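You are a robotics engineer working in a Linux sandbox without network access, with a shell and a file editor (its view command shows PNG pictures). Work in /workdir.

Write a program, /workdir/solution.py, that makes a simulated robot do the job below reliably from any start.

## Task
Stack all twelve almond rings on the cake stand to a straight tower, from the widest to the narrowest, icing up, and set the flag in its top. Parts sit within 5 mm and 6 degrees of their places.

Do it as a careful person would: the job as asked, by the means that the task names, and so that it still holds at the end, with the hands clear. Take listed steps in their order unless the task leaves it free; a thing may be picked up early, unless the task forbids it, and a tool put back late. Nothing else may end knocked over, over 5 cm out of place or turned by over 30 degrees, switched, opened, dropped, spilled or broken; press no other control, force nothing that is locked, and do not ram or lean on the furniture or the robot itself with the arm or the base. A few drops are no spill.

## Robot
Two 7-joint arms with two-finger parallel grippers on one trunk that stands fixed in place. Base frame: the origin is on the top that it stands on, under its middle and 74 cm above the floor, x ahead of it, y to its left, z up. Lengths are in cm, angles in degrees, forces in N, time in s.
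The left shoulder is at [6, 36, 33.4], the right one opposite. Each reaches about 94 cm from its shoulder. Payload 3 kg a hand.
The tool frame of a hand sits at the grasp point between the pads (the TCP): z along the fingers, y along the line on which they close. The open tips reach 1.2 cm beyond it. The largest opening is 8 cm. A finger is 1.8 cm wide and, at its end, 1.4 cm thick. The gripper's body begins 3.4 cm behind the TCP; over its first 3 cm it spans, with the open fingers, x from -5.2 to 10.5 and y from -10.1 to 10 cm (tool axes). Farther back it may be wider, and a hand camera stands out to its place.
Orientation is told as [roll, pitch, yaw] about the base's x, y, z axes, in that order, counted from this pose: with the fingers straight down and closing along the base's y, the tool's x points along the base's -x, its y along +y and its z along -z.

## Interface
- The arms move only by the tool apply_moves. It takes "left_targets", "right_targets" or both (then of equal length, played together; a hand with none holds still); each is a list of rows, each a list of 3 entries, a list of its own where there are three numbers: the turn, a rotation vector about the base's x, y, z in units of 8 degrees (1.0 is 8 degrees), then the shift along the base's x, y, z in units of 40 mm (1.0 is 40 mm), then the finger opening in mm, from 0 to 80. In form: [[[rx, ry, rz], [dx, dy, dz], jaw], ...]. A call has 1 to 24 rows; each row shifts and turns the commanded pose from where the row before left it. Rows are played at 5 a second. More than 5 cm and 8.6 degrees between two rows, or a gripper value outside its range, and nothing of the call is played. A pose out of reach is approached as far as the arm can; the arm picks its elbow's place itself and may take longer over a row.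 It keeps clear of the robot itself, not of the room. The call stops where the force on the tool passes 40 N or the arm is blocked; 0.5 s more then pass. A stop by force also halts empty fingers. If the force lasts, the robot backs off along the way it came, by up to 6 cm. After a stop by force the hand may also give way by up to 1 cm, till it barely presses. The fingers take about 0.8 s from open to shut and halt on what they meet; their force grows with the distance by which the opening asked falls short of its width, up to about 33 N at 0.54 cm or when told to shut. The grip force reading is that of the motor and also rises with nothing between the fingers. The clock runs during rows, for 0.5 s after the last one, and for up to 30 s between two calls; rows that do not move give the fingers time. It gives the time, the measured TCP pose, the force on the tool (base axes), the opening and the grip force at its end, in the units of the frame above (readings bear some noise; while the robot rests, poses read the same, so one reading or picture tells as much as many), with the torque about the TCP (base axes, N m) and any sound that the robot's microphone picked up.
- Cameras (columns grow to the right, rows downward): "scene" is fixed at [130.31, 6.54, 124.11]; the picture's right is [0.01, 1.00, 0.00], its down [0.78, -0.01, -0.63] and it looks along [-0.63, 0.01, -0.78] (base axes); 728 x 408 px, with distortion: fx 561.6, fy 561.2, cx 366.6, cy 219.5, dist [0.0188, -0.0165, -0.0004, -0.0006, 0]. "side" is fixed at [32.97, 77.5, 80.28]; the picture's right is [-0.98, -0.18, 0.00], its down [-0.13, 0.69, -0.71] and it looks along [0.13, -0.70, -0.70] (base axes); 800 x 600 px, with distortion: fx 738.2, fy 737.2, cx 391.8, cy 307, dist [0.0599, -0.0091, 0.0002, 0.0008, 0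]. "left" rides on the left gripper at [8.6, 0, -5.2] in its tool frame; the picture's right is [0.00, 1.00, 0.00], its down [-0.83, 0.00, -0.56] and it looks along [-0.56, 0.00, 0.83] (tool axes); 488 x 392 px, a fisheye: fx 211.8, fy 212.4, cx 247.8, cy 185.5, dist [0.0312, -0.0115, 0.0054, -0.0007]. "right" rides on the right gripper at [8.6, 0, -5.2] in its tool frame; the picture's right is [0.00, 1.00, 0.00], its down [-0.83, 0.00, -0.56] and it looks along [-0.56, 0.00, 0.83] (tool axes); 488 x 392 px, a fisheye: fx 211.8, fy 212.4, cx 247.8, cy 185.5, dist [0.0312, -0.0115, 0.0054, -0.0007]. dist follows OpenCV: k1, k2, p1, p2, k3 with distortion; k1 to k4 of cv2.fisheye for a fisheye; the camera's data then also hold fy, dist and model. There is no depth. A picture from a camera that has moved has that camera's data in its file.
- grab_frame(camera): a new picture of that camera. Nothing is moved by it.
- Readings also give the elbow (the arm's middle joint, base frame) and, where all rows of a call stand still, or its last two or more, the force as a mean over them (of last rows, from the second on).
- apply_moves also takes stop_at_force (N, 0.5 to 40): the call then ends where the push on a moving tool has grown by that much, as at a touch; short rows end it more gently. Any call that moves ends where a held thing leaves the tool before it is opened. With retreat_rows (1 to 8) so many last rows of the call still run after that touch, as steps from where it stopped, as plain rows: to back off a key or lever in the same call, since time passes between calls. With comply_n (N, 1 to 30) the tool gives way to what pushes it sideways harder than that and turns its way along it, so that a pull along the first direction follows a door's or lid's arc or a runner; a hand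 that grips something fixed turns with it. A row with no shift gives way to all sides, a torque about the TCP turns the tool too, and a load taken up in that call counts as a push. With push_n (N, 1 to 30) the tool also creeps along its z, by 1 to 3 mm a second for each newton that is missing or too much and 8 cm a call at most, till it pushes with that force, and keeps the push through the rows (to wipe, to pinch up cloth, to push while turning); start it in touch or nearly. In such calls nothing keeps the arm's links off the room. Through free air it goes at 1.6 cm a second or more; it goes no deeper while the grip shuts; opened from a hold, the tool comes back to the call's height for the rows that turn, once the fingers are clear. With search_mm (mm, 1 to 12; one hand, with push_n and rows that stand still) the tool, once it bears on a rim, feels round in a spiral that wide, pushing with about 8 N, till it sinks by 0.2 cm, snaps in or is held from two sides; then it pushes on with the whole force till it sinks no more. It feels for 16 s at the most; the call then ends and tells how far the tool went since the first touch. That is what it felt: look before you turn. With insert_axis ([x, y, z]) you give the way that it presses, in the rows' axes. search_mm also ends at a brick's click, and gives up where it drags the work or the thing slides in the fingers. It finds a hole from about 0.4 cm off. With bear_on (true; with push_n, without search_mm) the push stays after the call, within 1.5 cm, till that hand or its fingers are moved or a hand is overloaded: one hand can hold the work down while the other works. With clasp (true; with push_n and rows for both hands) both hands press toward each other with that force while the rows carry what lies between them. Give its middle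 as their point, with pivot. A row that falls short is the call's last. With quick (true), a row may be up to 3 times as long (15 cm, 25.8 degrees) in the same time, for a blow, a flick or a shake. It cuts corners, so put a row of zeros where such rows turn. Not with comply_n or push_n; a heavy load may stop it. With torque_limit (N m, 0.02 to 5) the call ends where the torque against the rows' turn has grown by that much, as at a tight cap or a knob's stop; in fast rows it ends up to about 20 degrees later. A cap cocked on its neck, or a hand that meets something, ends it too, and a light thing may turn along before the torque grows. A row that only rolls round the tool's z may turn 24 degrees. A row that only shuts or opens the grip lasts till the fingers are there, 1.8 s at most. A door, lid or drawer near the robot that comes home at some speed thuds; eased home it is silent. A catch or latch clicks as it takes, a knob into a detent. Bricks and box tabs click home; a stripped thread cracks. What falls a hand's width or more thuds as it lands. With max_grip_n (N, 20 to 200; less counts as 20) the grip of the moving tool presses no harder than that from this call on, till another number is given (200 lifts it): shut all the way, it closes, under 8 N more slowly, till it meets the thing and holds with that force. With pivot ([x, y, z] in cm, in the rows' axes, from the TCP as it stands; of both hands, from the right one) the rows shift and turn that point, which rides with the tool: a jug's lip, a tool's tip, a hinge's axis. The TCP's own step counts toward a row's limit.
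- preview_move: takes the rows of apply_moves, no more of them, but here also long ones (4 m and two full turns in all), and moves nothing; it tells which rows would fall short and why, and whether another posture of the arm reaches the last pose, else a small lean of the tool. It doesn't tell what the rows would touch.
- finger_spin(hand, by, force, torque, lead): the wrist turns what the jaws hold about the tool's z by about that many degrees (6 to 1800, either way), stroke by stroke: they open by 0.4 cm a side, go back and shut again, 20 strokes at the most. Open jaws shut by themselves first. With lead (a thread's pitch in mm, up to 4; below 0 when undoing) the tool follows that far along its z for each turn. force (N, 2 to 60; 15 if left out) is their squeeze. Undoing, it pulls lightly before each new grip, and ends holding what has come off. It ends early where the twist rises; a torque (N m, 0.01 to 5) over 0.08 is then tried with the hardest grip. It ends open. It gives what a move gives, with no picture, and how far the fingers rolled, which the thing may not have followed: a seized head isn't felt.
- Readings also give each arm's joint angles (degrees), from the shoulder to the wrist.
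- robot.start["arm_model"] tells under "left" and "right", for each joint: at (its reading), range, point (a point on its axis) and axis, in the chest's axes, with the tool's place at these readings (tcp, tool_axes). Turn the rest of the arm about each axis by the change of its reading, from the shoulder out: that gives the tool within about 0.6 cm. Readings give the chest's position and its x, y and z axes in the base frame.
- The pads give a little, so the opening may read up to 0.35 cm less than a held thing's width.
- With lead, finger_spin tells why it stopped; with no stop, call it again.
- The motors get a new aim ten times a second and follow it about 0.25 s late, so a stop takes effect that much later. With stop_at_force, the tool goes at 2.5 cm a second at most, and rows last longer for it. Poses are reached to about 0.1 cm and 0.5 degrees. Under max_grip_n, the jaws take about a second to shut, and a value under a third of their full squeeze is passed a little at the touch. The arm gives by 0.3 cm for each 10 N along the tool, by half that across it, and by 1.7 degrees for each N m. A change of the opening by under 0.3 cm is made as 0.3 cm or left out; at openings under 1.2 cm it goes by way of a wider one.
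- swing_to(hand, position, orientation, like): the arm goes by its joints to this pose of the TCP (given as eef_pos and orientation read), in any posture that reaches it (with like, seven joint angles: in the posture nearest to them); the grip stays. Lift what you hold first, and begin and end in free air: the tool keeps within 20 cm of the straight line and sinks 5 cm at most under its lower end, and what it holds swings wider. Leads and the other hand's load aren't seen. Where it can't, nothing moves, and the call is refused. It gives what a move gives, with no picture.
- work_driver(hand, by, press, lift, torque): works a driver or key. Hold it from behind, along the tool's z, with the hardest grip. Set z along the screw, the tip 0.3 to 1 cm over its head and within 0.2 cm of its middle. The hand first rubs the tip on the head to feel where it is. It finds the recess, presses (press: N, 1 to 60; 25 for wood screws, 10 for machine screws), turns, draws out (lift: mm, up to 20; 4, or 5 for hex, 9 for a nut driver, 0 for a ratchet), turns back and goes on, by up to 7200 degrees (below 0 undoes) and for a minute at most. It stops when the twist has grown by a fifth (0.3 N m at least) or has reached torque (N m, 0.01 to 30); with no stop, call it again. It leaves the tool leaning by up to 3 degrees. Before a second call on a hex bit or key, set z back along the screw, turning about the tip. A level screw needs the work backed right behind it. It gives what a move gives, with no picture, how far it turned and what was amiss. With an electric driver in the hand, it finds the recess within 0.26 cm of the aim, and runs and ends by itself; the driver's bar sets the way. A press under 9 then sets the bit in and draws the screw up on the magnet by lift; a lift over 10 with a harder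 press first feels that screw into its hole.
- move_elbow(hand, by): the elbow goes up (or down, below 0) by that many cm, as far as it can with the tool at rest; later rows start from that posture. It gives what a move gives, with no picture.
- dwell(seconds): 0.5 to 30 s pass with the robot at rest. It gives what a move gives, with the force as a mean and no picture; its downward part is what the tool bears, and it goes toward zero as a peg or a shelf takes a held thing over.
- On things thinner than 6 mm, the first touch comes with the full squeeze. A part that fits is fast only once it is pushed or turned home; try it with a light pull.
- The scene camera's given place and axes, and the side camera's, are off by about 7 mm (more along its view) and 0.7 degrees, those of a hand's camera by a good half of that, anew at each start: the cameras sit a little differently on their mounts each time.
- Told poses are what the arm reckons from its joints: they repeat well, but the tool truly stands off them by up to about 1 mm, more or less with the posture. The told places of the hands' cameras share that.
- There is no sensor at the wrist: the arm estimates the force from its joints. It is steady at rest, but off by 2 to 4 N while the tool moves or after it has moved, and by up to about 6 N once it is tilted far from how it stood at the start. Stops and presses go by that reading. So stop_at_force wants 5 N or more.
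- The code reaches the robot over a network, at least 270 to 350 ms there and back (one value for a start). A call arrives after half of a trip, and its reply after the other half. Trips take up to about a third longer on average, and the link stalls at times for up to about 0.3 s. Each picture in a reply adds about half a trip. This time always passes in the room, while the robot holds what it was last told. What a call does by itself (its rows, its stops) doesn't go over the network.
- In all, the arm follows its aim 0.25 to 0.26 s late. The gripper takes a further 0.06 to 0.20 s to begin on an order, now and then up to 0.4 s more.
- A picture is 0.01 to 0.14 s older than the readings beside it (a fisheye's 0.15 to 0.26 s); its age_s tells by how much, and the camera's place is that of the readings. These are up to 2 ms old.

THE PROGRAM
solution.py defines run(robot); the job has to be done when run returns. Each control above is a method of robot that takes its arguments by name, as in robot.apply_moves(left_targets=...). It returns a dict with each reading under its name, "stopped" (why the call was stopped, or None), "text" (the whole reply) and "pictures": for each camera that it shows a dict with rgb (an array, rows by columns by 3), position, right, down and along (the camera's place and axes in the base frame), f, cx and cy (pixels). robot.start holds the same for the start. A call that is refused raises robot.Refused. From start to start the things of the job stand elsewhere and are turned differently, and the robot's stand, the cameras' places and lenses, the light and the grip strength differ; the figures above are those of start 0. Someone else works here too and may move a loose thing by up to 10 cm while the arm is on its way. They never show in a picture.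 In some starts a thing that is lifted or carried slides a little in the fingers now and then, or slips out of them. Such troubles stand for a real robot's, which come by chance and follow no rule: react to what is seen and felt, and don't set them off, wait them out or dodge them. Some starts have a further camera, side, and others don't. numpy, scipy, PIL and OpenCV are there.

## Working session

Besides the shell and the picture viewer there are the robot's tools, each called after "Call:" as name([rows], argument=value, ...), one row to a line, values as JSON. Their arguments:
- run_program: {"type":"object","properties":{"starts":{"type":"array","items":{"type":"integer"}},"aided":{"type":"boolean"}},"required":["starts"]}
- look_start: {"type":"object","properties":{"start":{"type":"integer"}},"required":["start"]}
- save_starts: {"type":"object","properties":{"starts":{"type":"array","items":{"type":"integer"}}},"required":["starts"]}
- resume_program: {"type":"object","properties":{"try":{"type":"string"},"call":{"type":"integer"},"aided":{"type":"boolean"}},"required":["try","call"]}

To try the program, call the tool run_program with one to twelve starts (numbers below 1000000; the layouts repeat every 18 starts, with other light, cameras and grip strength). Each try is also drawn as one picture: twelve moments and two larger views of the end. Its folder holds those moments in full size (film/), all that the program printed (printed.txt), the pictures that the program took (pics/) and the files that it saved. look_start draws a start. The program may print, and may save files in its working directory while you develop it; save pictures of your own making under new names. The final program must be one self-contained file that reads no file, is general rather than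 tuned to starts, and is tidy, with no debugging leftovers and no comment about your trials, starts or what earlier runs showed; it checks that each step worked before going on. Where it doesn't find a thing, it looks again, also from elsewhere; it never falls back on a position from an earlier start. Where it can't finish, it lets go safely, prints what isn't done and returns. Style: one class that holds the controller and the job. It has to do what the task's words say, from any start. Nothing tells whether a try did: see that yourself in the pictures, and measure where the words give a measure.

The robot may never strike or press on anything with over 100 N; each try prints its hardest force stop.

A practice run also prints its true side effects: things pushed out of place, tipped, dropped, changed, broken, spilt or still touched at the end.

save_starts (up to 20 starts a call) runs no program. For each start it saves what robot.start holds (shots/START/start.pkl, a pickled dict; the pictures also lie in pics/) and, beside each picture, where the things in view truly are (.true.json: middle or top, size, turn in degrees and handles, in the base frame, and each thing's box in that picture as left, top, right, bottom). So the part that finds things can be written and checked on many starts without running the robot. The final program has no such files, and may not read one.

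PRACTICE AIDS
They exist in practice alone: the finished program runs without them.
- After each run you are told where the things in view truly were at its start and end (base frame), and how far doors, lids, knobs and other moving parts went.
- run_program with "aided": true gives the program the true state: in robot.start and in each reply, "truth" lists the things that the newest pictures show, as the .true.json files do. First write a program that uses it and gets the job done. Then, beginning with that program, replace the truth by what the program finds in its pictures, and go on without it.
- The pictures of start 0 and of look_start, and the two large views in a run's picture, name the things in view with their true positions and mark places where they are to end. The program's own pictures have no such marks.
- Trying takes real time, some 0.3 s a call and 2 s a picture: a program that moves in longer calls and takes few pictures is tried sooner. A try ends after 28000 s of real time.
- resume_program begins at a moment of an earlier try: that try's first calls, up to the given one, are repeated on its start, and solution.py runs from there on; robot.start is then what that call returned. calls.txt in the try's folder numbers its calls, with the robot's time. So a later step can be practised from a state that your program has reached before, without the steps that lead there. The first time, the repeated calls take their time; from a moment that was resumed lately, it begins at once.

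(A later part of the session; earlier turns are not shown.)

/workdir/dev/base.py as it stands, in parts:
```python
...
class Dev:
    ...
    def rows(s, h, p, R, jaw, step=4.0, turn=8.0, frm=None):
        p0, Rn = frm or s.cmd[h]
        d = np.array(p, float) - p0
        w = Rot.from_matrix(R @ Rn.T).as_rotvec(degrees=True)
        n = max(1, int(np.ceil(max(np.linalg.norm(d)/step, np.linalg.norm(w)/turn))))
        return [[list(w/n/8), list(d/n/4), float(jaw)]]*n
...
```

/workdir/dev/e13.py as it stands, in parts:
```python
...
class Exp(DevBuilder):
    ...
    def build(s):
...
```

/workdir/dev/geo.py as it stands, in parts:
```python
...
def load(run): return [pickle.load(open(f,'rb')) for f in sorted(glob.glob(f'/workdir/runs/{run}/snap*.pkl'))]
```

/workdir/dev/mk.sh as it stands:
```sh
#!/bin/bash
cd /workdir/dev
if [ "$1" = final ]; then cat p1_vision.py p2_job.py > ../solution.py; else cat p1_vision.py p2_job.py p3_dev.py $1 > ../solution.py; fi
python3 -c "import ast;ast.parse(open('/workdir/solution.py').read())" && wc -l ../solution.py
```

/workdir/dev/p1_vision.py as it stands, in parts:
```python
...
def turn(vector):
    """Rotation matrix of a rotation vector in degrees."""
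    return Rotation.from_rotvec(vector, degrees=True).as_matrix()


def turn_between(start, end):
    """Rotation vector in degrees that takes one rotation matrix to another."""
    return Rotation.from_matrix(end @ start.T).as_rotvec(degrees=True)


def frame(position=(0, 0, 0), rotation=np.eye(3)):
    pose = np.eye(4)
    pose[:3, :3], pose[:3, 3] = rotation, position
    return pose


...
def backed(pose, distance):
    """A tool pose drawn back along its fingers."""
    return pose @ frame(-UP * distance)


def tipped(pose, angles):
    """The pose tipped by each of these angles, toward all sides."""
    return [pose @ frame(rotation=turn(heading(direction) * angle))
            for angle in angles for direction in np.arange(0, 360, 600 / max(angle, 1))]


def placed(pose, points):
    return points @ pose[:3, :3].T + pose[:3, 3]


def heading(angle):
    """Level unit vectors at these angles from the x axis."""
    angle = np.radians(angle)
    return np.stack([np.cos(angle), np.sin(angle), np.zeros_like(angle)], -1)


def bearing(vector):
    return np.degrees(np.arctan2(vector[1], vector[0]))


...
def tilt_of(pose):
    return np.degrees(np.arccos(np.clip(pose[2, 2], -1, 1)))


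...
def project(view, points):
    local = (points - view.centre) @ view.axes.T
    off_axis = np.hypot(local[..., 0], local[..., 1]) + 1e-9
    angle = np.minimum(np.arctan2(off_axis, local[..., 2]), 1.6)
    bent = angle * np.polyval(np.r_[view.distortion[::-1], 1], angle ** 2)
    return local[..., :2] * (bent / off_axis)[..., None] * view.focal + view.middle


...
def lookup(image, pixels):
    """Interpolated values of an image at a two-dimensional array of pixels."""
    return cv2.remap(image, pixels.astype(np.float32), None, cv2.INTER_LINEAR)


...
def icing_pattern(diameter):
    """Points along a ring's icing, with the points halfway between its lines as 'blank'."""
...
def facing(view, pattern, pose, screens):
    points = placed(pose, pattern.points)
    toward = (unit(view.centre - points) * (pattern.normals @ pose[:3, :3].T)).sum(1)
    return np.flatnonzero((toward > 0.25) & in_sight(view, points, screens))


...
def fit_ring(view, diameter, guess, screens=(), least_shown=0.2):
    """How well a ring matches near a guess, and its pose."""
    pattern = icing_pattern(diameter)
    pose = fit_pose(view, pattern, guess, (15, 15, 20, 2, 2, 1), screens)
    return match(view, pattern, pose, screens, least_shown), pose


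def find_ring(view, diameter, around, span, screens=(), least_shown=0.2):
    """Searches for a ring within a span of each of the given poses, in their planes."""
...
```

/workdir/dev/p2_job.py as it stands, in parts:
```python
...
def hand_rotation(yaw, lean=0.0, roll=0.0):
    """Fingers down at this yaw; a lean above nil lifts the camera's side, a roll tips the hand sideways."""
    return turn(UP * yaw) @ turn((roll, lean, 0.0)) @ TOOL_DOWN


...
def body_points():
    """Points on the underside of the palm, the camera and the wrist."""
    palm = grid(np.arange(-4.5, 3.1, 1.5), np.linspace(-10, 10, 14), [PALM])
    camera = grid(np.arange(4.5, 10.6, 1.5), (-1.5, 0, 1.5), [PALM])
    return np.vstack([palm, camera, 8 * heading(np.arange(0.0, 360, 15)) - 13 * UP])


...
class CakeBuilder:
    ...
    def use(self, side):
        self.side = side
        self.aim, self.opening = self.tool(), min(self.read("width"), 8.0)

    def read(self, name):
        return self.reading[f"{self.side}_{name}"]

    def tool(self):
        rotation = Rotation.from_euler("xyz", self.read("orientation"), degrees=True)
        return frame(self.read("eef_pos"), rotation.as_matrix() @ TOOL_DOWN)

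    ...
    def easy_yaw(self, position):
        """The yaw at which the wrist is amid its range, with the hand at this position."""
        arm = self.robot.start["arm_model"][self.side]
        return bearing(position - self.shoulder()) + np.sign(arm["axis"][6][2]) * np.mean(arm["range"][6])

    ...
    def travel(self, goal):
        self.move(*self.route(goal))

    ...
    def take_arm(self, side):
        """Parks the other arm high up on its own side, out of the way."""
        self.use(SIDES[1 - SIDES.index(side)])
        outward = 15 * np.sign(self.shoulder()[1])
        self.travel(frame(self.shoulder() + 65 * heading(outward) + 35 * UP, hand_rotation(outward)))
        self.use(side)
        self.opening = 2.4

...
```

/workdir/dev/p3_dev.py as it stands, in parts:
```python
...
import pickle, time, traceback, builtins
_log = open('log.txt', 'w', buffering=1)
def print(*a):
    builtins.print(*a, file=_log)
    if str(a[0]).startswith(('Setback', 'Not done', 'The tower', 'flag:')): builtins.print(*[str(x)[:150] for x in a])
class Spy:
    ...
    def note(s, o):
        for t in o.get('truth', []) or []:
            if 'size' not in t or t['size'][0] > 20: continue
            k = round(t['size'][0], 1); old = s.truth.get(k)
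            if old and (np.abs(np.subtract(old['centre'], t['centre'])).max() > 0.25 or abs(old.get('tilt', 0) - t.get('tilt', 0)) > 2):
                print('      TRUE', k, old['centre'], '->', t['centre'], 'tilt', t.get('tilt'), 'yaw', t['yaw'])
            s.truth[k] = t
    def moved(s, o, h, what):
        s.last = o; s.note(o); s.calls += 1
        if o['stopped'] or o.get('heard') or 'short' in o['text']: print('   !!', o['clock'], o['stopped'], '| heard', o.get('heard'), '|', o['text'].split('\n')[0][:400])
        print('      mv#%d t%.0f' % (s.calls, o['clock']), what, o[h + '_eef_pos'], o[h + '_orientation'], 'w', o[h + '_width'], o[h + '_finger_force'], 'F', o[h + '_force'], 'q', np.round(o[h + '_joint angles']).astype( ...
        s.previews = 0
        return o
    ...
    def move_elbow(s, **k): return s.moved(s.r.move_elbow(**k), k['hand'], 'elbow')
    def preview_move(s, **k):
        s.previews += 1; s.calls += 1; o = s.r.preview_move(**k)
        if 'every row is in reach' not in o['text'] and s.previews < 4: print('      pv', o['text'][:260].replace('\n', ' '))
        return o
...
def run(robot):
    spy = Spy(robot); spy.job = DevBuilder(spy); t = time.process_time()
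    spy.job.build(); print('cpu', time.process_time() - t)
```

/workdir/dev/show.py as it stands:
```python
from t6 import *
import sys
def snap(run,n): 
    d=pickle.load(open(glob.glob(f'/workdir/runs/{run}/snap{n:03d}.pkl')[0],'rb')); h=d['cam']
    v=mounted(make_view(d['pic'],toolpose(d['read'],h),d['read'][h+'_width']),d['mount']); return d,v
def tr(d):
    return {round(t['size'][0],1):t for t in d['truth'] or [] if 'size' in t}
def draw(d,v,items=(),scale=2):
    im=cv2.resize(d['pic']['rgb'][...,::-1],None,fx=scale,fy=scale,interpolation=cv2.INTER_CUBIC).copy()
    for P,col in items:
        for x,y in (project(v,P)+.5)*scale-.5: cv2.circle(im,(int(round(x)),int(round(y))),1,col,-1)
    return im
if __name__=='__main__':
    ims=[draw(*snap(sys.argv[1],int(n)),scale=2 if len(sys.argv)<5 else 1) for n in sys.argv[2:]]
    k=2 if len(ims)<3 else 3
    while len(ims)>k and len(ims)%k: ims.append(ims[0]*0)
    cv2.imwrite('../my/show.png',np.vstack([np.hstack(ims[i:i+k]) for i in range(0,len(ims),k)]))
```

View /workdir/runs/022_start5/film.png

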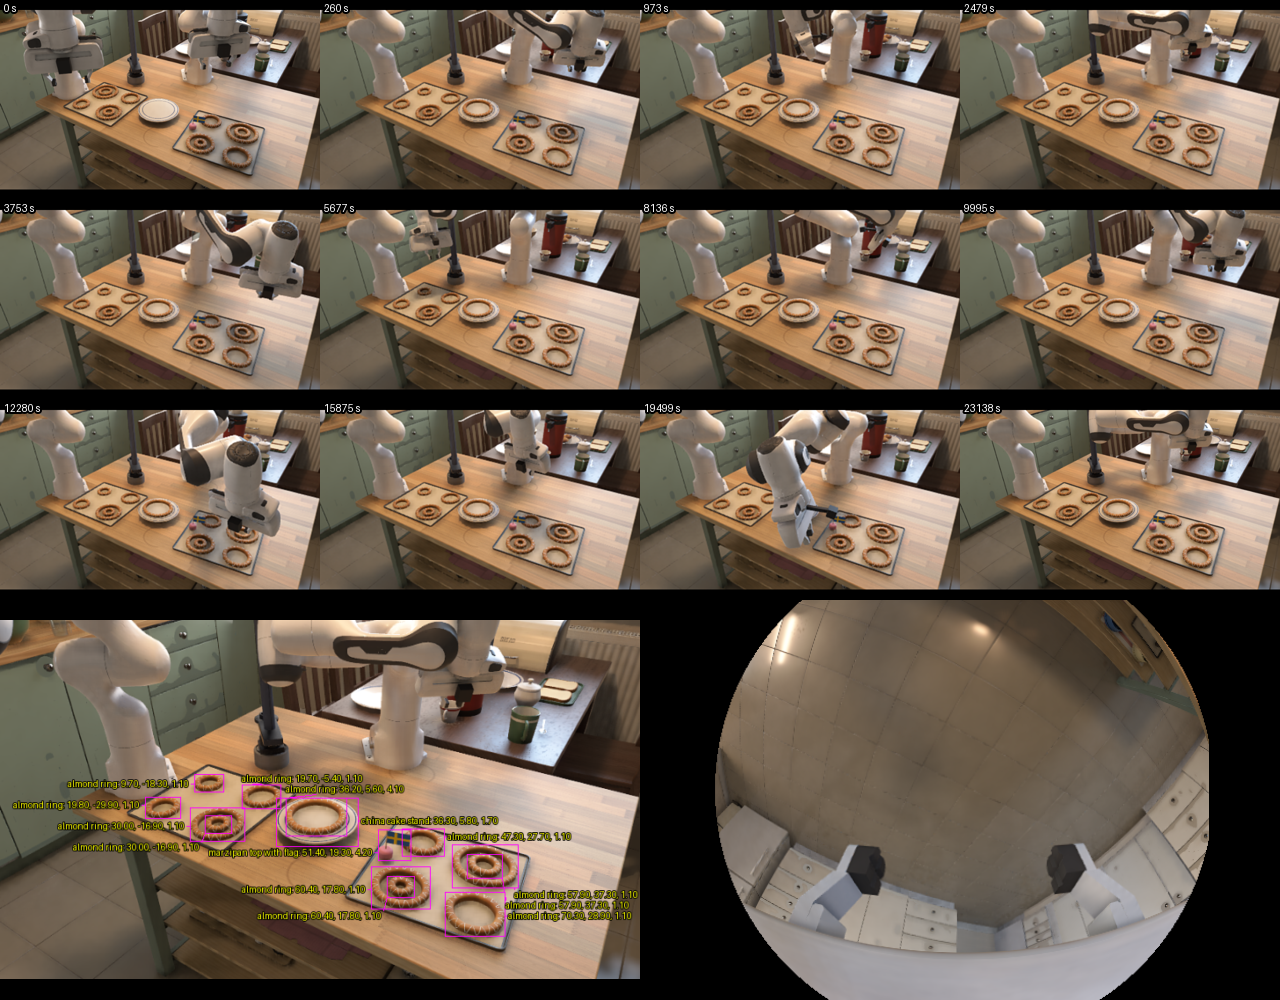

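```bash
cd /workdir/runs/022_start5; sed -n '19,49p;88,96p' log.txt | grep -v " seen " | cut -c1-260; mkdir -p ../../my/keep5; cp snap01[0-9].pkl snap00[0-9].pkl snap02[0-4].pkl ../../my/keep5/; rm -f snap*.pkl; rm -rf pics; cp ../../my/keep5/* .; du -sh .; grep -c "blocked" log.txt; grep -A1 "blocked" log.txt | grep "mv#" | cut -c1-200 | head -8
cd /workdir/dev; python3 - <<'EOF'
s=open('p3_dev.py').read()
s=s.replace("""        s.last = o; s.note(o); s.calls += 1
        if o['stopped']""","""        s.last = o; s.note(o); s.calls += 1
        if s.calls > CALL_LIMIT or time.time() - T0 > TIME_LIMIT: raise SystemError('harness limit')
        if o['stopped']""")
s=s.replace("_log = open(","CALL_LIMIT, TIME_LIMIT, T0 = 2500, 1500, time.time()\n_log = open(")
s=s.replace("""    spy.job.build(); print('cpu'""","""    try: spy.job.build()
    except SystemError: builtins.print('HARNESS LIMIT')
    print('cpu'""")
open('p3_dev.py','w').write(s)
EOF
```

```text
      mv#23 t38 12 [37.12, 5.26, 14.09] [0.2, 5.1, 169.5] w 2.43 0.1 F [-0.2, -0.9, 1.8] q [26, 1, 18, 152, -8, 22, -139] pv 1
      snap 8 ['build', 'calibrate']
camera mount [0.24 0.04 0.06 0.11 0.14 0.49], residual 0.09 px
== ring 14.0
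      mv#26 t45 20 [6.36, -12.57, 11.85] [0.1, 0.3, -138.9] w 1.73 0.0 F [0.9, -0.3, 1.2] q [35, 20, 51, 139, -30, 32, -28] pv 1
      snap 9 ['pick_ring', 'approach_ring']
      mv#29 t51 16 [12.96, -12.42, 3.26] [0.1, 0.2, 151.0] w 1.73 0.0 F [-0.8, -2.1, 1.9] q [30, 38, 45, 133, -58, 31, -87] pv 1
      snap 10 ['pick_ring', 'approach_ring']
      mv#31 t53 4 [12.99, -12.44, 2.63] [0.1, 0.2, 151.0] w 1.73 0.0 F [1.4, -0.2, 3.0] q [31, 39, 44, 132, -59, 31, -86] pv 0
      TRUE 7.6 [10.1, -17.7, 1.1] -> [9.7, -18.3, 1.1] tilt 0 yaw -19.0
      mv#32 t54 3 [12.99, -12.43, 2.63] [0.1, 0.2, 151.0] w 2.83 0.0 F [1.3, 0.0, 2.7] q [31, 39, 44, 132, -59, 31, -86] pv 0
      mv#33 t56 2 [13.0, -12.43, 2.62] [0.1, 0.2, 151.0] w 2.33 0.1 F [1.4, 0.1, 2.7] q [31, 39, 44, 132, -59, 31, -86] pv 0
      mv#34 t58 4 [13.04, -12.43, 1.83] [0.1, 0.2, 151.0] w 2.33 0.1 F [2.5, -0.3, 3.7] q [32, 40, 42, 132, -60, 30, -86] pv 0
      mv#35 t59 4 [13.04, -12.43, 1.83] [0.1, 0.2, 151.0] w 1.64 8.2 F [2.4, -0.3, 4.0] q [32, 40, 42, 132, -60, 30, -86] pv 0
   grip 1.47 1.64 8.2
      TRUE 14.0 [10.0, -17.8, 1.1] -> [10.0, -17.7, 4.0] tilt 0 yaw 46.0
      mv#36 t61 3 [13.0, -12.35, 4.79] [0.0, 0.2, 151.0] w 1.64 8.2 F [0.6, -0.7, -0.3] q [28, 36, 47, 134, -56, 32, -89] pv 0
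      snap 11 ['pick_ring', 'see_held_ring']
   held 0.89 [ 0.   -0.08  0.01] 0.3
      TRUE 14.0 [10.0, -17.7, 4.0] -> [36.1, 5.6, 5.3] tilt 1 yaw 102.0
      mv#39 t66 15 [33.17, 11.01, 6.36] [0.2, -0.1, -149.9] w 1.6 7.0 F [-0.8, -1.8, 2.1] q [-8, 14, 42, 158, -39, 14, -79] pv 1
      snap 12 ['carry_to', 'see_held_ring']
      TRUE 14.0 [36.1, 5.6, 5.3] -> [36.2, 5.6, 4.1] tilt 0 yaw 102.0
   !! 68.3 stopped in row 4 (left hand): the force on the tool changed by as much as was asked; the commanded pose now lies on the row's line, as far along as the tool got | heard None | clock: 68.3
      mv#41 t68 4 [33.16, 10.96, 4.94] [0.2, -0.1, -150.0] w 1.6 6.3 F [1.6, 0.6, 0.9] q [-3, 17, 35, 157, -46, 13, -74] pv 0
      mv#42 t70 3 [33.15, 10.96, 4.94] [0.2, -0.1, -150.0] w 2.41 0.2 F [1.5, 0.6, 1.4] q [-3, 17, 35, 157, -46, 13, -74] pv 0
      mv#43 t72 3 [33.12, 10.99, 10.95] [0.2, -0.1, -149.9] w 2.41 0.0 F [-0.3, -1.0, 1.9] q [-28, -4, 73, 162, 11, 19, -115] pv 0
== ring 14.0
      mv#45 t76 15 [36.27, -0.84, 22.23] [0.2, 19.9, -90.1] w 2.41 0.2 F [-0.9, 0.7, 1.3] q [-46, -35, 96, 127, 23, 67, -56] pv 1
      snap 13 ['search', 'look_down_at']
      mv#85 t148 12 [42.2, 47.3, 22.18] [0.2, 20.1, -21.0] w 2.41 0.1 F [1.3, 0.0, 3.2] q [97, 29, -110, 146, 16, 63, -50] pv 1
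      snap 25 ['search', 'look_down_at']
   !! 153.2 stopped in row 10 (left hand): the arm was blocked; the commanded pose is now the measured one | heard None | clock: 153.2
      mv#88 t153 11 [22.07, 43.66, 22.28] [0.7, 19.6, -4.2] w 2.41 0.1 F [1.3, 1.2, 0.9] q [115, 82, -121, 174, 40, 93, -64] pv 1
      pv left hand would fall short: row 2, 3, 4, 5, 6, 7, 8, 9, 10, 11, 12 (row 2: the arm would meet the robot's body; short by 8.1 cm and 28.0 degrees; no clear posture reaches the last pose from here)
      pv left hand would fall short: row 2, 3, 4, 5, 6, 7, 8, 9, 10, 11, 12, 13, 14, 15, 16 (row 2: the arm would meet the robot's body; short by 5.4 cm and 21.0 degrees; no clear posture reaches the last pose from here)
      pv left hand would fall short: row 2, 3, 4, 5, 6, 7, 8, 9, 10, 11, 12 (row 2: the arm would meet the robot's body; short by 8.1 cm and 24.0 degrees; no clear posture reaches the last pose from here)
      mv#149 t176 3 [22.09, 43.63, 28.32] [0.7, 19.6, -4.3] w 2.41 0.0 F [-0.6, 0.6, 1.4] q [111, 84, -131, 168, 30, 100, -67] pv 60
22M	.
160
      mv#88 t153 11 [22.07, 43.66, 22.28] [0.7, 19.6, -4.2] w 2.41 0.1 F [1.3, 1.2, 0.9] q [115, 82, -121, 174, 40, 93, -64] pv 1
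      mv#341 t374 11 [21.68, 43.54, 22.2] [0.4, 19.9, -3.8] w 2.41 0.1 F [0.8, 0.1, 0.2] q [112, 87, -118, 174, 43, 97, -68] pv 1
      mv#869 t820 11 [21.5, 43.44, 22.14] [0.0, 20.1, -3.8] w 2.41 0.2 F [1.3, 0.5, 1.7] q [112, 88, -118, 174, 43, 98, -68] pv 1
      mv#1145 t1040 11 [21.37, 43.54, 22.13] [0.0, 19.9, -3.7] w 2.41 0.1 F [-0.7, -1.3, 2.1] q [111, 89, -118, 174, 44, 99, -69] pv 1
      mv#1206 t1062 3 [21.46, 43.54, 22.14] [-0.1, 20.0, -3.7] w 2.41 0.1 F [-0.8, -0.6, 2.4] q [111, 88, -118, 174, 44, 99, -69] pv 60
      mv#1265 t1144 11 [21.59, 43.68, 22.21] [0.6, 19.6, -3.5] w 2.41 0.2 F [-1.6, 0.9, 4.3] q [112, 87, -118, 174, 43, 97, -68] pv 1
      mv#1785 t1589 11 [21.42, 43.43, 22.05] [0.1, 20.2, -3.4] w 2.41 0.0 F [0.6, 0.3, 4.1] q [111, 90, -117, 174, 44, 100, -69] pv 1
      mv#1846 t1611 3 [21.39, 43.27, 22.02] [-0.3, 20.2, -3.5] w 2.41 0.0 F [-0.8, -0.2, 2.2] q [111, 89, -117, 174, 44, 100, -69] pv 60
```

```bash
cd /workdir/dev; cat t6.py; cat > t20.py <<'EOF'
from show import *
ims=[]
for n in (11,12):
    d,v=snap('022_start5',n); L=d['load']; exp=v.tool@L['pose']
    s,p=fit_ring(v,14.0,exp); print(n,s,(p[:3,3]-exp[:3,3]).round(2),tilt_of(p),tr(d)[14.0]['centre'],p[:3,3].round(2))
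    ims.append(draw(d,v,[(placed(p,icing_pattern(14.0).points)[::3],(0,255,0))],2))
    if n==12: ims.append(cv2.cvtColor(cv2.resize(np.clip(v.icing*600+100,0,255).astype(np.uint8),None,fx=2,fy=2),cv2.COLOR_GRAY2BGR))
cv2.imwrite('../my/show.png',np.hstack(ims[1:]))
EOF
python3 t20.py
```

```text
from p1_vision import *
import pickle, json, time, glob
def toolpose(d,h): return frame(d[h+'_eef_pos'],Rotation.from_euler('xyz',d[h+'_orientation'],degrees=True).as_matrix()@TOOL_DOWN)
def truth(i):
    T={}
    for f in glob.glob(f'/workdir/shots/{i}/pics/*.true.json'):
        for t in json.load(open(f))['things']: T[t['size'][0]]=t
    return T
if __name__=='__main__':
  for i in range(18):
    d=pickle.load(open(f'/workdir/shots/{i}/start.pkl','rb')); T=truth(i); h='right' if i==12 else 'left'
    t0=time.time(); v=make_view(d['pictures'][h],toolpose(d,h),8)
    plane=frame((*d[h+'_eef_pos'][:2],1.7)); m,st=plane_map(v,v.icing,plane,36); line=''
    for D in DIAMETERS:
        g=ring_guesses(m,st,plane,D,2); q,p,sz=max([(*fit_ring(v,D,p),sz) for sz,p in g],key=lambda f:f[0])
        e=np.linalg.norm(p[:2,3]-T[D]['centre'][:2])
        line+=' %s%.2f/%02d'%('*' if e<1.5 else ' ',q,sz*1000)
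    q,p=find_stand(v,plane[:2,3],30)
    line+=' st %.2f %.1f'%(q,np.linalg.norm(p[:2,3]-T[19.0]['centre'][:2]))
    for c,o in pink_blobs(v):
        p,e=fit_marzipan([(v,o)],frame((*c[:2],1.97)),(9,9,.01)); R,sc=fit_cloth([v],p[:3,3],True)
        line+=' | z%.1f e%.1f d%.1f yaw%+d s%.2f'%(c[2],e,np.linalg.norm(p[:2,3]-(T[6.5]['centre']-1.65*heading(T[6.5]['yaw']))[:2]),wrapped(bearing(R[:,0])-T[6.5]['yaw']),sc)
    print(i,line,'%.1fs'%(time.time()-t0))
11 0.8942301869392395 [ 0.   -0.08  0.01] 0.29003944967193485 [10.0, -17.7, 4.0] [ 10.04 -17.8    4.01]
12 0.4537929594516754 [-0.18 -0.13 -0.14] 1.7263053396011652 [36.1, 5.6, 5.3] [36.15  5.54  5.46]
```

View /workdir/my/show.png

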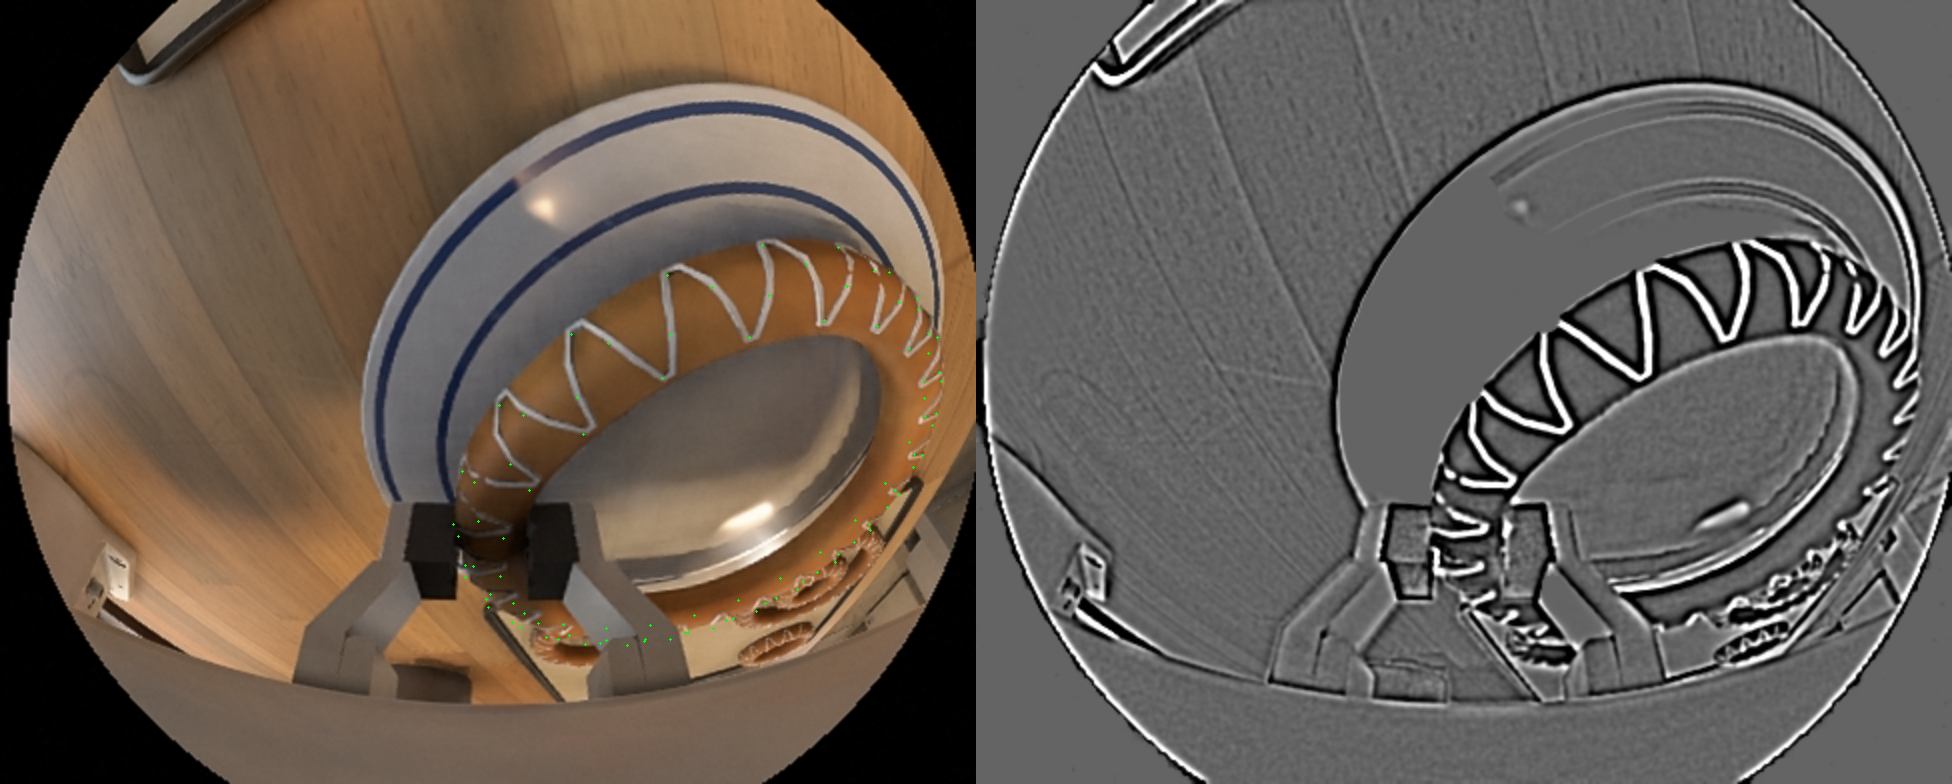

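```bash
cd /workdir/dev; cat > t20.py <<'EOF'
from show import *
d,v=snap('022_start5',12); L=d['load']; exp=v.tool@L['pose']; pat=icing_pattern(14.0)
s,p=find_ring(v,14.0,tipped(exp,(0,10,20,30)),2.5); print('find',s,p[:3,3].round(2),tilt_of(p))
rng=np.random.default_rng(0); R=[]
for k in range(40):
    g=exp@frame(rng.normal(0,.12,3),turn(rng.normal(0,1.2,3))); s,p=fit_ring(v,14.0,g); s,p=fit_ring(v,14.0,p); R.append((s,p))
R.sort(key=lambda r:-r[0])
for s,p in R[:3]+R[10::10]: print(round(s,2),p[:3,3].round(2),round(tilt_of(p),1),turn_between(exp[:3,:3],p[:3,:3]).round(1))
p=R[0][1]; idx=facing(v,pat,p,()); P=placed(p,pat.points[idx]); px=project(v,np.stack([P,placed(p,pat.blank[idx])])); l,b=lookup(v.icing,px)
sc=np.clip((l-b)/.04,-1,1); sep=np.linalg.norm(px[0]-px[1],axis=1)
for g in np.unique(pat.group[idx]): m=pat.group[idx]==g; print(g,m.sum(),'%.2f'%sc[m].mean(),'sep %.1f'%sep[m].mean(),'dist %.0f'%np.linalg.norm(P[m]-v.centre,axis=1).mean(),end=' | ')
EOF
python3 t20.py
```

```text
find 0.3656548857688904 [35.78  5.61  5.59] 0.9391821730095026
0.95 [36.14  5.54  5.32] 0.8 [ 0.6  0.4 -2.8]
0.95 [36.14  5.54  5.32] 0.8 [ 0.6  0.4 -2.8]
0.95 [36.14  5.54  5.32] 0.8 [ 0.6  0.4 -2.8]
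0.95 [36.15  5.54  5.32] 0.8 [ 0.6  0.4 -2.8]
0.34 [36.22  5.53  5.54] 2.7 [-0.1  2.5 -2. ]
0.05 [36.26  5.63  5.59] 2.9 [ 1.5 -2.7 -3.3]
0 10 1.00 sep 19.5 dist 7 | 1 10 1.00 sep 17.5 dist 7 | 2 9 1.00 sep 12.8 dist 8 | 3 8 1.00 sep 8.5 dist 9 | 4 7 0.45 sep 6.5 dist 10 | 5 6 1.00 sep 6.0 dist 12 | 11 4 1.00 sep 9.0 dist 17 | 12 4 1.00 sep 9.1 dist 17 | 13 4 1.00 sep 9.2 dist 17 | 14 4 1.00 sep 9.2 dist 17 | 15 4 1.00 sep 9.1 dist 16 | 16 4 1.00 sep 8.8 dist 15 | 17 4 1.00 sep 8.4 dist 14 | 18 4 1.00 sep 8.0 dist 13 | 19 6 1.00 sep 7.0 dist 12 | 20 7 1.00 sep 7.1 dist 11 | 21 8 1.00 sep 8.6 dist 9 | 22 9 0.82 sep 12.4 dist 8 | 23 10 1.00 sep 17.1 dist 7 | 
```

```bash
cd /workdir/runs; for r in 011_start14 011_start1 011_start12 022_start3; do echo "#### $r"; if [ $r = 022_start3 ]; then grep -n "pv \|mv#" $r/log.txt | grep -B1 -A8 "other arm" | head -14| cut -c1-200; else awk '/== ring 8.4/,/== ring 7.6/' $r/log.txt | grep "mv#\|pv \|Setback" | head -14 | cut -c7-200; fi; done; python3 -c "
import pickle,json;d=pickle.load(open('/workdir/shots/0/start.pkl','rb'));m=d['arm_model']['left']
for k,v in m.items(): print(k,v)"
```

```text
#### 011_start14
mv#184 t273 7 [37.46, 0.38, 22.17] [0.4, 20.1, -88.1] w 2.48 0.0 F [-0.4, 0.5, -0.9] q [33, 5, 20, 128, -15, 65, -27] pv 1
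mv#187 t278 12 [55.77, 16.69, 22.15] [-0.2, 20.2, -61.7] w 2.48 0.2 F [-0.6, -0.2, 0.3] q [19, 14, 6, 115, -14, 68, -29] pv 1
mv#190 t283 16 [22.11, 15.9, 22.17] [0.3, 20.2, -86.4] w 2.48 0.1 F [1.5, 1.0, 0.6] q [42, -34, 17, 166, -1, 64, -31] pv 1
mv#193 t288 14 [18.94, -14.57, 22.15] [0.2, 20.2, -115.6] w 2.48 0.0 F [1.4, 1.2, 0.1] q [50, 14, 31, 117, -20, 69, -24] pv 1
mv#196 t293 16 [52.86, -15.2, 22.11] [-0.2, 20.0, -89.0] w 2.48 0.1 F [-0.9, 0.6, 0.3] q [41, 45, 16, 68, -22, 86, -30] pv 1
mv#199 t297 11 [65.13, 0.6, 22.18] [-0.2, 20.0, -72.5] w 2.48 0.0 F [-0.7, -0.2, -0.1] q [27, 43, 10, 70, -19, 85, -32] pv 1
mv#202 t302 16 [41.18, 27.74, 22.2] [-0.1, 20.1, -50.9] w 2.48 0.1 F [1.5, 0.3, -0.7] q [13, -13, 4, 149, -11, 62, -26] pv 1
mv#205 t309 19 [7.58, 1.54, 22.19] [0.2, 19.9, -124.8] w 2.48 0.0 F [0.8, 1.6, 0.4] q [102, -16, -10, 152, -15, 62, -23] pv 1
pv left hand would fall short: row 14 (row 14: the arm would meet the robot's body; short by 8.4 cm and 0.0 degrees; no clear posture reaches the last pose from here; it does with the tool turne
pv left hand would fall short: row 10, 14 (row 10: the arm would meet the other arm; short by 0.7 cm and 1.0 degrees; no clear posture reaches the last pose from here; it does with the tool turn
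pv left hand would fall short: row 11, 14 (row 11: the arm would meet the other arm; short by 2.5 cm and 5.0 degrees; no clear posture reaches the last pose from here; it does with the tool turn
mv#315 t349 24 [18.36, -18.92, 12.95] [0.1, 27.4, 110.7] w 2.48 0.1 F [-0.3, -0.6, -2.1] q [87, 20, -16, 137, -43, -5, -132] pv 108
mv#316 t351 4 [19.29, -20.78, 11.68] [-0.1, 27.9, 99.5] w 2.48 0.1 F [-0.6, 0.3, -0.5] q [67, 24, 2, 133, -46, -7, -144] pv 0
pv left hand would fall short: row 6, 7, 8, 9, 10, 11, 12, 13 (row 6: the arm would meet the robot's body; short by 0.5 cm and 6.0 degrees; no clear posture reaches the last pose from here; it d
#### 011_start1
mv#175 t262 7 [37.3, 0.43, 22.18] [0.0, 19.9, -88.4] w 2.46 0.0 F [-0.5, -1.6, -1.8] q [38, 5, 15, 128, -14, 65, -27] pv 1
mv#178 t267 12 [55.68, 16.71, 22.16] [-0.2, 20.0, -61.5] w 2.46 0.1 F [1.4, -2.3, -0.8] q [23, 14, 2, 115, -13, 68, -30] pv 1
mv#181 t272 16 [21.88, 15.87, 22.18] [-0.2, 20.0, -86.7] w 2.46 0.1 F [0.1, -0.3, -2.1] q [46, -34, 13, 166, -3, 65, -29] pv 1
mv#184 t277 14 [18.64, -14.58, 22.18] [0.1, 20.2, -115.8] w 2.46 0.1 F [-0.3, 1.0, -1.1] q [54, 14, 27, 118, -19, 69, -25] pv 1
mv#187 t282 16 [52.77, -15.17, 22.16] [-0.1, 20.0, -89.0] w 2.46 0.1 F [0.3, -0.9, -0.7] q [43, 44, 13, 68, -20, 86, -31] pv 1
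mv#190 t286 11 [64.98, 0.61, 22.18] [-0.1, 20.0, -72.1] w 2.46 0.1 F [1.4, -0.7, -0.7] q [30, 42, 7, 71, -16, 84, -32] pv 1
mv#193 t292 16 [41.06, 27.78, 22.13] [0.0, 19.9, -51.1] w 2.46 0.1 F [2.1, -2.6, -1.2] q [18, -13, -1, 149, -12, 62, -26] pv 1
mv#196 t298 19 [7.47, 1.58, 22.13] [-0.1, 20.1, -125.1] w 2.46 0.0 F [-0.3, -1.2, -3.1] q [104, -16, -12, 151, -15, 63, -23] pv 1
pv left hand would fall short: row 11, 14 (row 11: the arm would meet the other arm; short by 2.7 cm and 4.0 degrees; no clear posture reaches the last pose from here; it does with the tool turn
pv left hand would fall short: row 11, 14 (row 11: the arm would meet the other arm; short by 2.3 cm and 5.0 degrees; no clear posture reaches the last pose from here; it does with the tool turn
pv left hand would fall short: row 11, 14 (row 11: the arm would meet the other arm; short by 1.7 cm and 4.0 degrees; no clear posture reaches the last pose from here; it does with the tool turn
mv#283 t333 24 [20.6, -20.97, 12.94] [0.0, 14.3, 111.4] w 2.46 0.1 F [0.7, -2.5, -1.1] q [77, 21, -1, 129, -5, 16, -169] pv 85
mv#284 t334 3 [21.18, -21.99, 12.1] [-0.1, 14.1, 106.0] w 2.46 0.0 F [-0.1, -2.0, 0.4] q [73, 23, 2, 127, -4, 16, -175] pv 0
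pv left hand would fall short: row 6, 7, 8, 9, 10, 11, 12 (row 6: the arm would meet the robot's body; short by 0.1 cm and 3.0 degrees; no clear posture reaches the last pose from here; it does 
#### 011_start12
mv#174 t266 19 [71.2, -33.22, 10.96] [-0.2, 0.2, -11.7] w 2.46 0.0 F [-0.7, -1.5, 0.6] q [-28, 40, 33, 102, -30, 47, 32] pv 1
mv#177 t270 6 [71.46, -33.11, 3.24] [-0.2, 0.2, -11.7] w 2.46 0.0 F [-1.1, -1.5, 0.3] q [-23, 49, 28, 99, -33, 41, 34] pv 1
mv#179 t272 5 [71.48, -33.05, 1.82] [-0.2, 0.2, -11.7] w 2.46 0.0 F [-0.9, 0.3, 0.6] q [-22, 50, 27, 98, -34, 40, 34] pv 0
mv#180 t274 4 [71.48, -33.06, 1.83] [-0.2, 0.2, -11.7] w 1.69 5.2 F [-0.9, 0.5, 0.7] q [-22, 50, 27, 98, -34, 40, 34] pv 0
mv#181 t275 2 [71.48, -33.06, 1.82] [-0.2, 0.2, -11.7] w 2.0 0.1 F [-1.0, 0.3, 0.6] q [-22, 50, 27, 98, -34, 40, 34] pv 0
mv#182 t277 4 [71.48, -33.06, 1.82] [-0.2, 0.2, -11.7] w 1.69 7.9 F [-0.9, 0.1, 0.8] q [-22, 50, 27, 98, -34, 40, 34] pv 0
mv#183 t279 4 [71.42, -33.12, 4.79] [-0.2, 0.2, -11.7] w 1.69 8.0 F [-1.4, -0.9, 1.2] q [-24, 47, 28, 100, -32, 42, 34] pv 0
mv#186 t284 19 [37.67, -15.57, 15.31] [0.4, -0.1, 30.1] w 1.69 8.1 F [0.1, -0.8, 1.1] q [-24, -16, 62, 159, 29, 32, -18] pv 1
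mv#188 t286 3 [37.67, -15.58, 14.43] [0.4, -0.1, 30.1] w 1.69 7.9 F [-1.1, -0.9, 0.9] q [-26, -14, 64, 159, 27, 29, -16] pv 0
mv#189 t288 3 [37.68, -15.52, 13.89] [-0.1, -0.4, 30.1] w 1.69 9.0 F [-1.5, -0.8, 1.4] q [-27, -12, 65, 160, 25, 28, -15] pv 0
mv#190 t290 3 [37.67, -15.52, 13.88] [-0.1, -0.4, 30.1] w 2.49 0.0 F [-1.3, -0.9, 0.9] q [-27, -12, 65, 160, 25, 27, -15] pv 0
mv#191 t291 4 [37.67, -15.54, 17.89] [-0.1, -0.4, 30.1] w 2.49 0.2 F [-1.0, -0.7, -0.1] q [-19, -22, 57, 158, 31, 38, -19] pv 0
#### 022_start3
218:      mv#170 t347 3 [21.93, -24.89, 6.71] [0.0, 0.0, -83.6] w 2.44 0.1 F [1.9, 0.5, -1.7] q [47, 41, 30, 107, -31, 40, 11] pv 0
219:      pv left hand would fall short: row 6, 7, 8, 9 (row 6: the arm would meet the other arm; short by 2.3 cm and 13.0 degrees; another posture of the arm reaches the last pose)
220:      pv left hand would fall short: row 2, 3, 4, 5, 6, 7, 8, 9 (row 2: the arm would meet the robot's body; short by 2.6 cm and 3.0 degrees; another posture of the arm reaches the last pose)
221:      pv left hand would fall short: row 6, 7, 8, 9, 10, 11 (row 6: the arm would meet the other arm; short by 1.7 cm and 12.0 degrees; another posture of the arm reaches the last pose)
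222:      mv#198 t360 14 [9.38, -15.23, 10.8] [-0.3, -0.1, -158.8] w 7.96 0.1 F [0.9, 1.2, -0.7] q [27, 31, 56, 132, -44, 38, -42] pv 27
225:      mv#201 t364 7 [9.12, -15.2, 3.34] [-0.2, -0.2, -179.0] w 7.96 0.0 F [1.1, 1.4, -0.3] q [34, 42, 47, 128, -58, 35, -54] pv 1
227:      mv#203 t366 5 [9.26, -15.23, 1.79] [-0.2, -0.2, -179.0] w 7.96 0.1 F [1.6, 0.6, -0.8] q [36, 44, 44, 127, -60, 34, -52] pv 0
228:      mv#204 t373 21 [9.19, -15.25, 1.76] [-0.3, -0.2, -172.6] w 7.52 4.1 F [1.7, 0.0, -1.1] q [37, 43, 44, 127, -59, 33, -46] pv 0
229:      mv#205 t381 21 [9.21, -15.21, 1.76] [-0.1, -0.1, 173.2] w 7.5 2.9 F [1.4, 0.6, -0.9] q [35, 44, 45, 127, -61, 35, -60] pv 0
230:      mv#206 t388 22 [9.26, -15.28, 1.77] [-0.3, -0.2, -166.9] w 7.52 3.6 F [1.1, 0.4, -1.2] q [37, 43, 43, 127, -59, 33, -41] pv 0
231:      mv#207 t396 20 [9.22, -15.29, 1.77] [-0.3, -0.2, -169.6] w 7.5 3.8 F [1.9, -0.1, -0.8] q [37, 43, 44, 127, -59, 33, -44] pv 0
232:      mv#208 t403 21 [9.24, -15.39, 1.75] [-0.2, -0.1, 173.2] w 7.5 3.6 F [1.1, 0.7, -0.4] q [35, 45, 46, 127, -61, 35, -60] pv 0
at [10.3, 9.27, 5.23, 105.86, -0.93, 64.93, 15.87]
range [[-164.0, 164.0], [-99.0, 99.0], [-164.0, 164.0], [6.0, 174.0], [-164.0, 164.0], [-33.0, 179.0], [-209.0, 119.0]]
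point [[6.0, 36.0, 0.0], [6.0, 36.0, 0.0], [11.01, 35.09, 31.19], [18.85, 32.9, 29.87], [55.71, 22.57, 21.06], [55.71, 22.57, 21.06], [64.17, 20.17, 10.36]]
axis [[0.0, 0.0, -1.0], [0.1788, 0.9839, 0.0], [-0.1584, 0.0288, -0.987], [0.2666, 0.9637, -0.0147], [-0.8712, 0.2475, 0.4239], [0.2732, 0.9619, 0.0], [0.0003, 0.0, 1.0]]
slides [False, False, False, False, False, False, False]
tcp [64.16, 20.17, 0.36]
tool_axes [[-1.0, -0.0002, 0.0003], [-0.0002, 1.0, 0.0], [-0.0003, 0.0, -1.0]]
```

```bash
cd /workdir/dev; cat > e14.py <<'EOF'

class Exp(DevBuilder):
    def show(s, tag): builtins.print(tag, s.reading['clock'], s.read('eef_pos'), s.read('orientation'), np.round(s.read('joint angles')).astype(int).tolist(), s.read('elbow'))
    def elbow(s, by):
        s.reading = s.robot.move_elbow(hand=s.side, by=by); s.show('elbow %d' % by); 
    def build(s):
        s.take_arm('left')
        for p, yaw, lean in (((13, -12, 14), 151, 0), ((33, 11, 16), -150, 0), ((33, 11, 20), -60, 14)):
            s.travel(frame(p, hand_rotation(yaw, lean))); s.show('at')
        s.elbow(20); builtins.print(s.reading['text'].split('\n')[0][:300]); s.elbow(20); s.use('left')
        s.travel(frame((30, -10, 16), hand_rotation(-110))); s.elbow(20); s.use('left')
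        for c in ((19.8, -29.9), (17, -25)):
            builtins.print('ring at', c, 'easy yaw', round(s.easy_yaw(np.r_[c, 0])), '; columns: twist -180..170')
            for lean in (-14, 0, 14, 28):
                line = ''
                for r in (-3.36, 3.36):
                    for tw in range(-180, 180, 10):
                        yaw = s.easy_yaw(np.r_[c, 0]) + tw
                        g = frame(np.r_[c, 1.8] + heading(yaw + 90) * r, hand_rotation(yaw, lean))
                        if abs(tw) > 160: line += ' '; continue
                        route = s.route(backed(g, 9))
                        t = s.robot.preview_move(left_targets=s.rows([*route[:-1:len(route) // 16 + 1], route[-1], g]))['text']
                        line += '.' if 'every row is in' in t else 'o' if 'other arm' in t else 'b' if 'body' in t else 'j'
                    line += '|'
                builtins.print('%4d' % lean, line)
def run(robot):
    spy = Spy(robot); spy.job = Exp(spy); spy.job.build()
EOF
./mk.sh e14.py
```

```text
1261 ../solution.py
```

Call:
run_program(starts=[0])

```text
start 0: the program ran to its end; ended at 246 s after 537 calls; force stops 0; side effects: none; picture: runs/023_start0/film.png
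truly, at the start (base frame, cm): china cake stand middle [38.6, 6.0, 1.7], turned 133.0 degrees; almond ring middle [12.3, -18.0, 1.1], turned 49.0 degrees; almond ring middle [58.7, 38.1, 1.1], turned 86.0 degrees; almond ring middle [32.2, -16.2, 1.1], turned 123.0 degrees; almond ring middle [60.7, 18.5, 1.1], turned 160.0 degrees; almond ring middle [70.9, 29.3, 1.1], turned -163.0 degrees; almond ring middle [21.4, -5.2, 1.1], turned -126.0 degrees; almond ring middle [47.8, 28.7, 1.1], turned -89.0 degrees; almond ring middle [22.6, -29.6, 1.1], turned -52.0 degrees; almond ring middle [12.3, -18.0, 1.1], turned -15.0 degrees; almond ring middle [58.7, 38.1, 1.1], turned 22.0 degrees; almond ring middle [32.2, -16.2, 1.1], turned 59.0 degrees; almond ring middle [60.7, 18.5, 1.1], turned 96.0 degrees; marzipan top with flag middle [51.7, 20.2, 4.2], turned 59.0 degrees; almond ring tray middle [59.1, 28.2, 0.7], turned 49.0 degrees
truly, at the end (base frame, cm): china cake stand middle [38.6, 6.0, 1.7], turned 133.0 degrees; almond ring middle [12.3, -18.0, 1.1], turned 49.0 degrees; almond ring middle [58.7, 38.1, 1.1], turned 86.0 degrees; almond ring middle [32.2, -16.2, 1.1], turned 123.0 degrees; almond ring middle [60.7, 18.5, 1.1], turned 160.0 degrees; almond ring middle [70.9, 29.3, 1.1], turned -163.0 degrees; almond ring middle [21.4, -5.2, 1.1], turned -126.0 degrees; almond ring middle [47.8, 28.7, 1.1], turned -89.0 degrees; almond ring middle [22.6, -29.6, 1.1], turned -52.0 degrees; almond ring middle [12.3, -18.0, 1.1], turned -15.0 degrees; almond ring middle [58.7, 38.1, 1.1], turned 22.0 degrees; almond ring middle [32.2, -16.2, 1.1], turned 59.0 degrees; almond ring middle [60.7, 18.5, 1.1], turned 96.0 degrees; marzipan top with flag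 middle [51.7, 20.2, 4.2], turned 59.0 degrees; almond ring sheet middle [21.8, -17.2, 0.4], turned 49.0 degrees
at 15.3 [12.81, -12.0, 14.09] [0.1, 0.0, 151.0] [48, 10, 32, 140, -10, 31, -120] [10.9, 23.82, 63.31]
at 19.1 [32.96, 11.03, 16.03] [-0.1, 0.2, -150.0] [27, -12, 17, 162, 6, 30, -112] [5.92, 33.31, 66.01]
at 23.8 [32.98, 10.98, 20.07] [0.0, 14.0, -60.2] [12, -14, 32, 151, 4, 54, -20] [4.4, 31.81, 65.81]
elbow 20 25.0 [32.98, 10.99, 20.07] [0.0, 14.0, -60.2] [12, -14, 32, 151, 4, 54, -20] [4.4, 31.81, 65.81]
clock: 25.0
elbow 20 26.2 [32.98, 10.99, 20.07] [0.0, 14.0, -60.2] [12, -14, 32, 151, 4, 54, -20] [4.4, 31.81, 65.81]
elbow 20 30.5 [30.05, -9.97, 15.97] [-0.2, 0.1, -109.7] [23, 14, 39, 133, -14, 37, -37] [16.7, 25.88, 62.61]
ring at (19.8, -29.9) easy yaw -123 ; columns: twist -180..170
 -14   oooooobb.......bbbbbooooooooooooo |  ooobbbboobb.......bbbbbbbbboooooo |
   0   bbbbbbbbbb.oooooooooooooooobooooo |  oooooooooooooooo.bboooooooo.boooo |
  14   bbbbbboooooooooooooooooobbooobbbb |  bbooooooooooooooooooobbbbb..bbbbb |
  28   .bbbbbooooooooooooooooobbbbbbbbbb |  bbbboooooooooooooooooobbb....bbbb |
ring at (17, -25) easy yaw -125 ; columns: twist -180..170
 -14   bbbbbbbbbb........bbboooooooooooo |  oobbbboobobbb........bbbbbbbooooo |
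   0   .bbbbbbbbbooooooooooooooooooooooo |  oooooooooooooooo....bbbbbbbbboooo |
  14   ...bbbbbooooooooooooooobbbbbbbbbb |  bbbboooooooooooooooobobobobb...bb |
  28   ....bbbbooooooooooooooobbbbbbbbbb |  bbbbbooooooooooooooooobbbbb.....b |
```

```bash
cd /workdir/dev; cat p1_vision.py p2_job.py > full.py; cat > t21.py <<'EOF'
from full import *
L=[l for l in open('../runs/023_start0/printed.txt') if '|' in l]
rows=[]
for i,l in enumerate(L):
    c=np.array([(19.8,-29.9),(17,-25)][i//4]); lean=int(l[:4]); ez=bearing(c-(6,36))-45
    for r,seg in zip((-3.36,3.36),l[5:].split('|')):
        for tw,ch in zip(range(-180,180,10),seg):
            if ch==' ': continue
            yaw=ez+tw; g=frame(np.r_[c,1.8]+heading(yaw+90)*r,hand_rotation(yaw,lean))
            w=g[:3,3]-25*g[:3,2]; d1=np.linalg.norm(w[:2]-(6,-36))
            P=placed(g,body_points()[:-24]); d2=np.linalg.norm(P[:,:2]-(6,-36),axis=1).min()
            rows.append((ch,d1,d2,np.linalg.norm(w[:2]),lean,tw))
import collections
print('rows d1, columns d2 6..17: ok/total')
for a in range(8,32,2):
    print('%2d'%a,' '.join('%5s'%('%d/%d'%(sum(r[0]=='.' for r in S),len(S)) if S else '') for b in range(4,17) for S in [[r for r in rows if a<=r[1]<a+2 and b<=r[2]<b+1]]))
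EOF
python3 t21.py
```

```text
rows d1, columns d2 6..17: ok/total
 8   0/9   0/5   0/6   0/1   0/6   0/9   0/2                                    
10   0/1   0/1   0/2   0/4   0/1   0/3   0/4                                    
12   0/4   0/6   0/6   0/9   0/7   0/5                                          
14   0/7   0/2   0/7   0/6   0/5   0/3   0/9   0/2                              
16   0/4   0/3   0/7  0/21   3/8   2/8   3/7                                    
18   0/1   0/4   0/4  0/17  0/44   0/3                                          
20   0/3   0/7   0/4   0/6  3/27   2/3   4/5 10/10   2/2                        
22               0/2   0/5  2/10   6/7   5/5   4/4                              
24               0/6         0/3   4/6                                          
26               0/2   0/5   0/3   1/2   4/4   5/5                              
28                                                                              
30                                                                              
```

```bash
cd /workdir/dev; python3 - <<'EOF'
import pickle,cv2,glob,numpy as np
ims=[]
for f in sorted(glob.glob('../runs/020_start3/snap*.pkl')):
    d=pickle.load(open(f,'rb'))
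    if d['tag']=='dent': ims.append(d['pic']['rgb'][40:330,:,::-1]); print([t['size'] for t in d['truth'] if 'size' in t and 'ring' in t.get('name','ring')][:5])
cv2.imwrite('../my/show.png',np.hstack(ims[:3]))
EOF
```

```text
[[14.0, 14.0, 1.3], [13.2, 13.2, 1.3], [12.4, 12.4, 1.3], [11.6, 11.6, 1.3], [10.8, 10.8, 1.3]]
[[14.0, 14.0, 1.3], [13.2, 13.2, 1.3], [12.4, 12.4, 1.3], [11.6, 11.6, 1.3], [10.8, 10.8, 1.3]]
[[14.0, 14.0, 1.3], [13.2, 13.2, 1.3], [12.4, 12.4, 1.3], [11.6, 11.6, 1.3], [10.8, 10.8, 1.3]]
```

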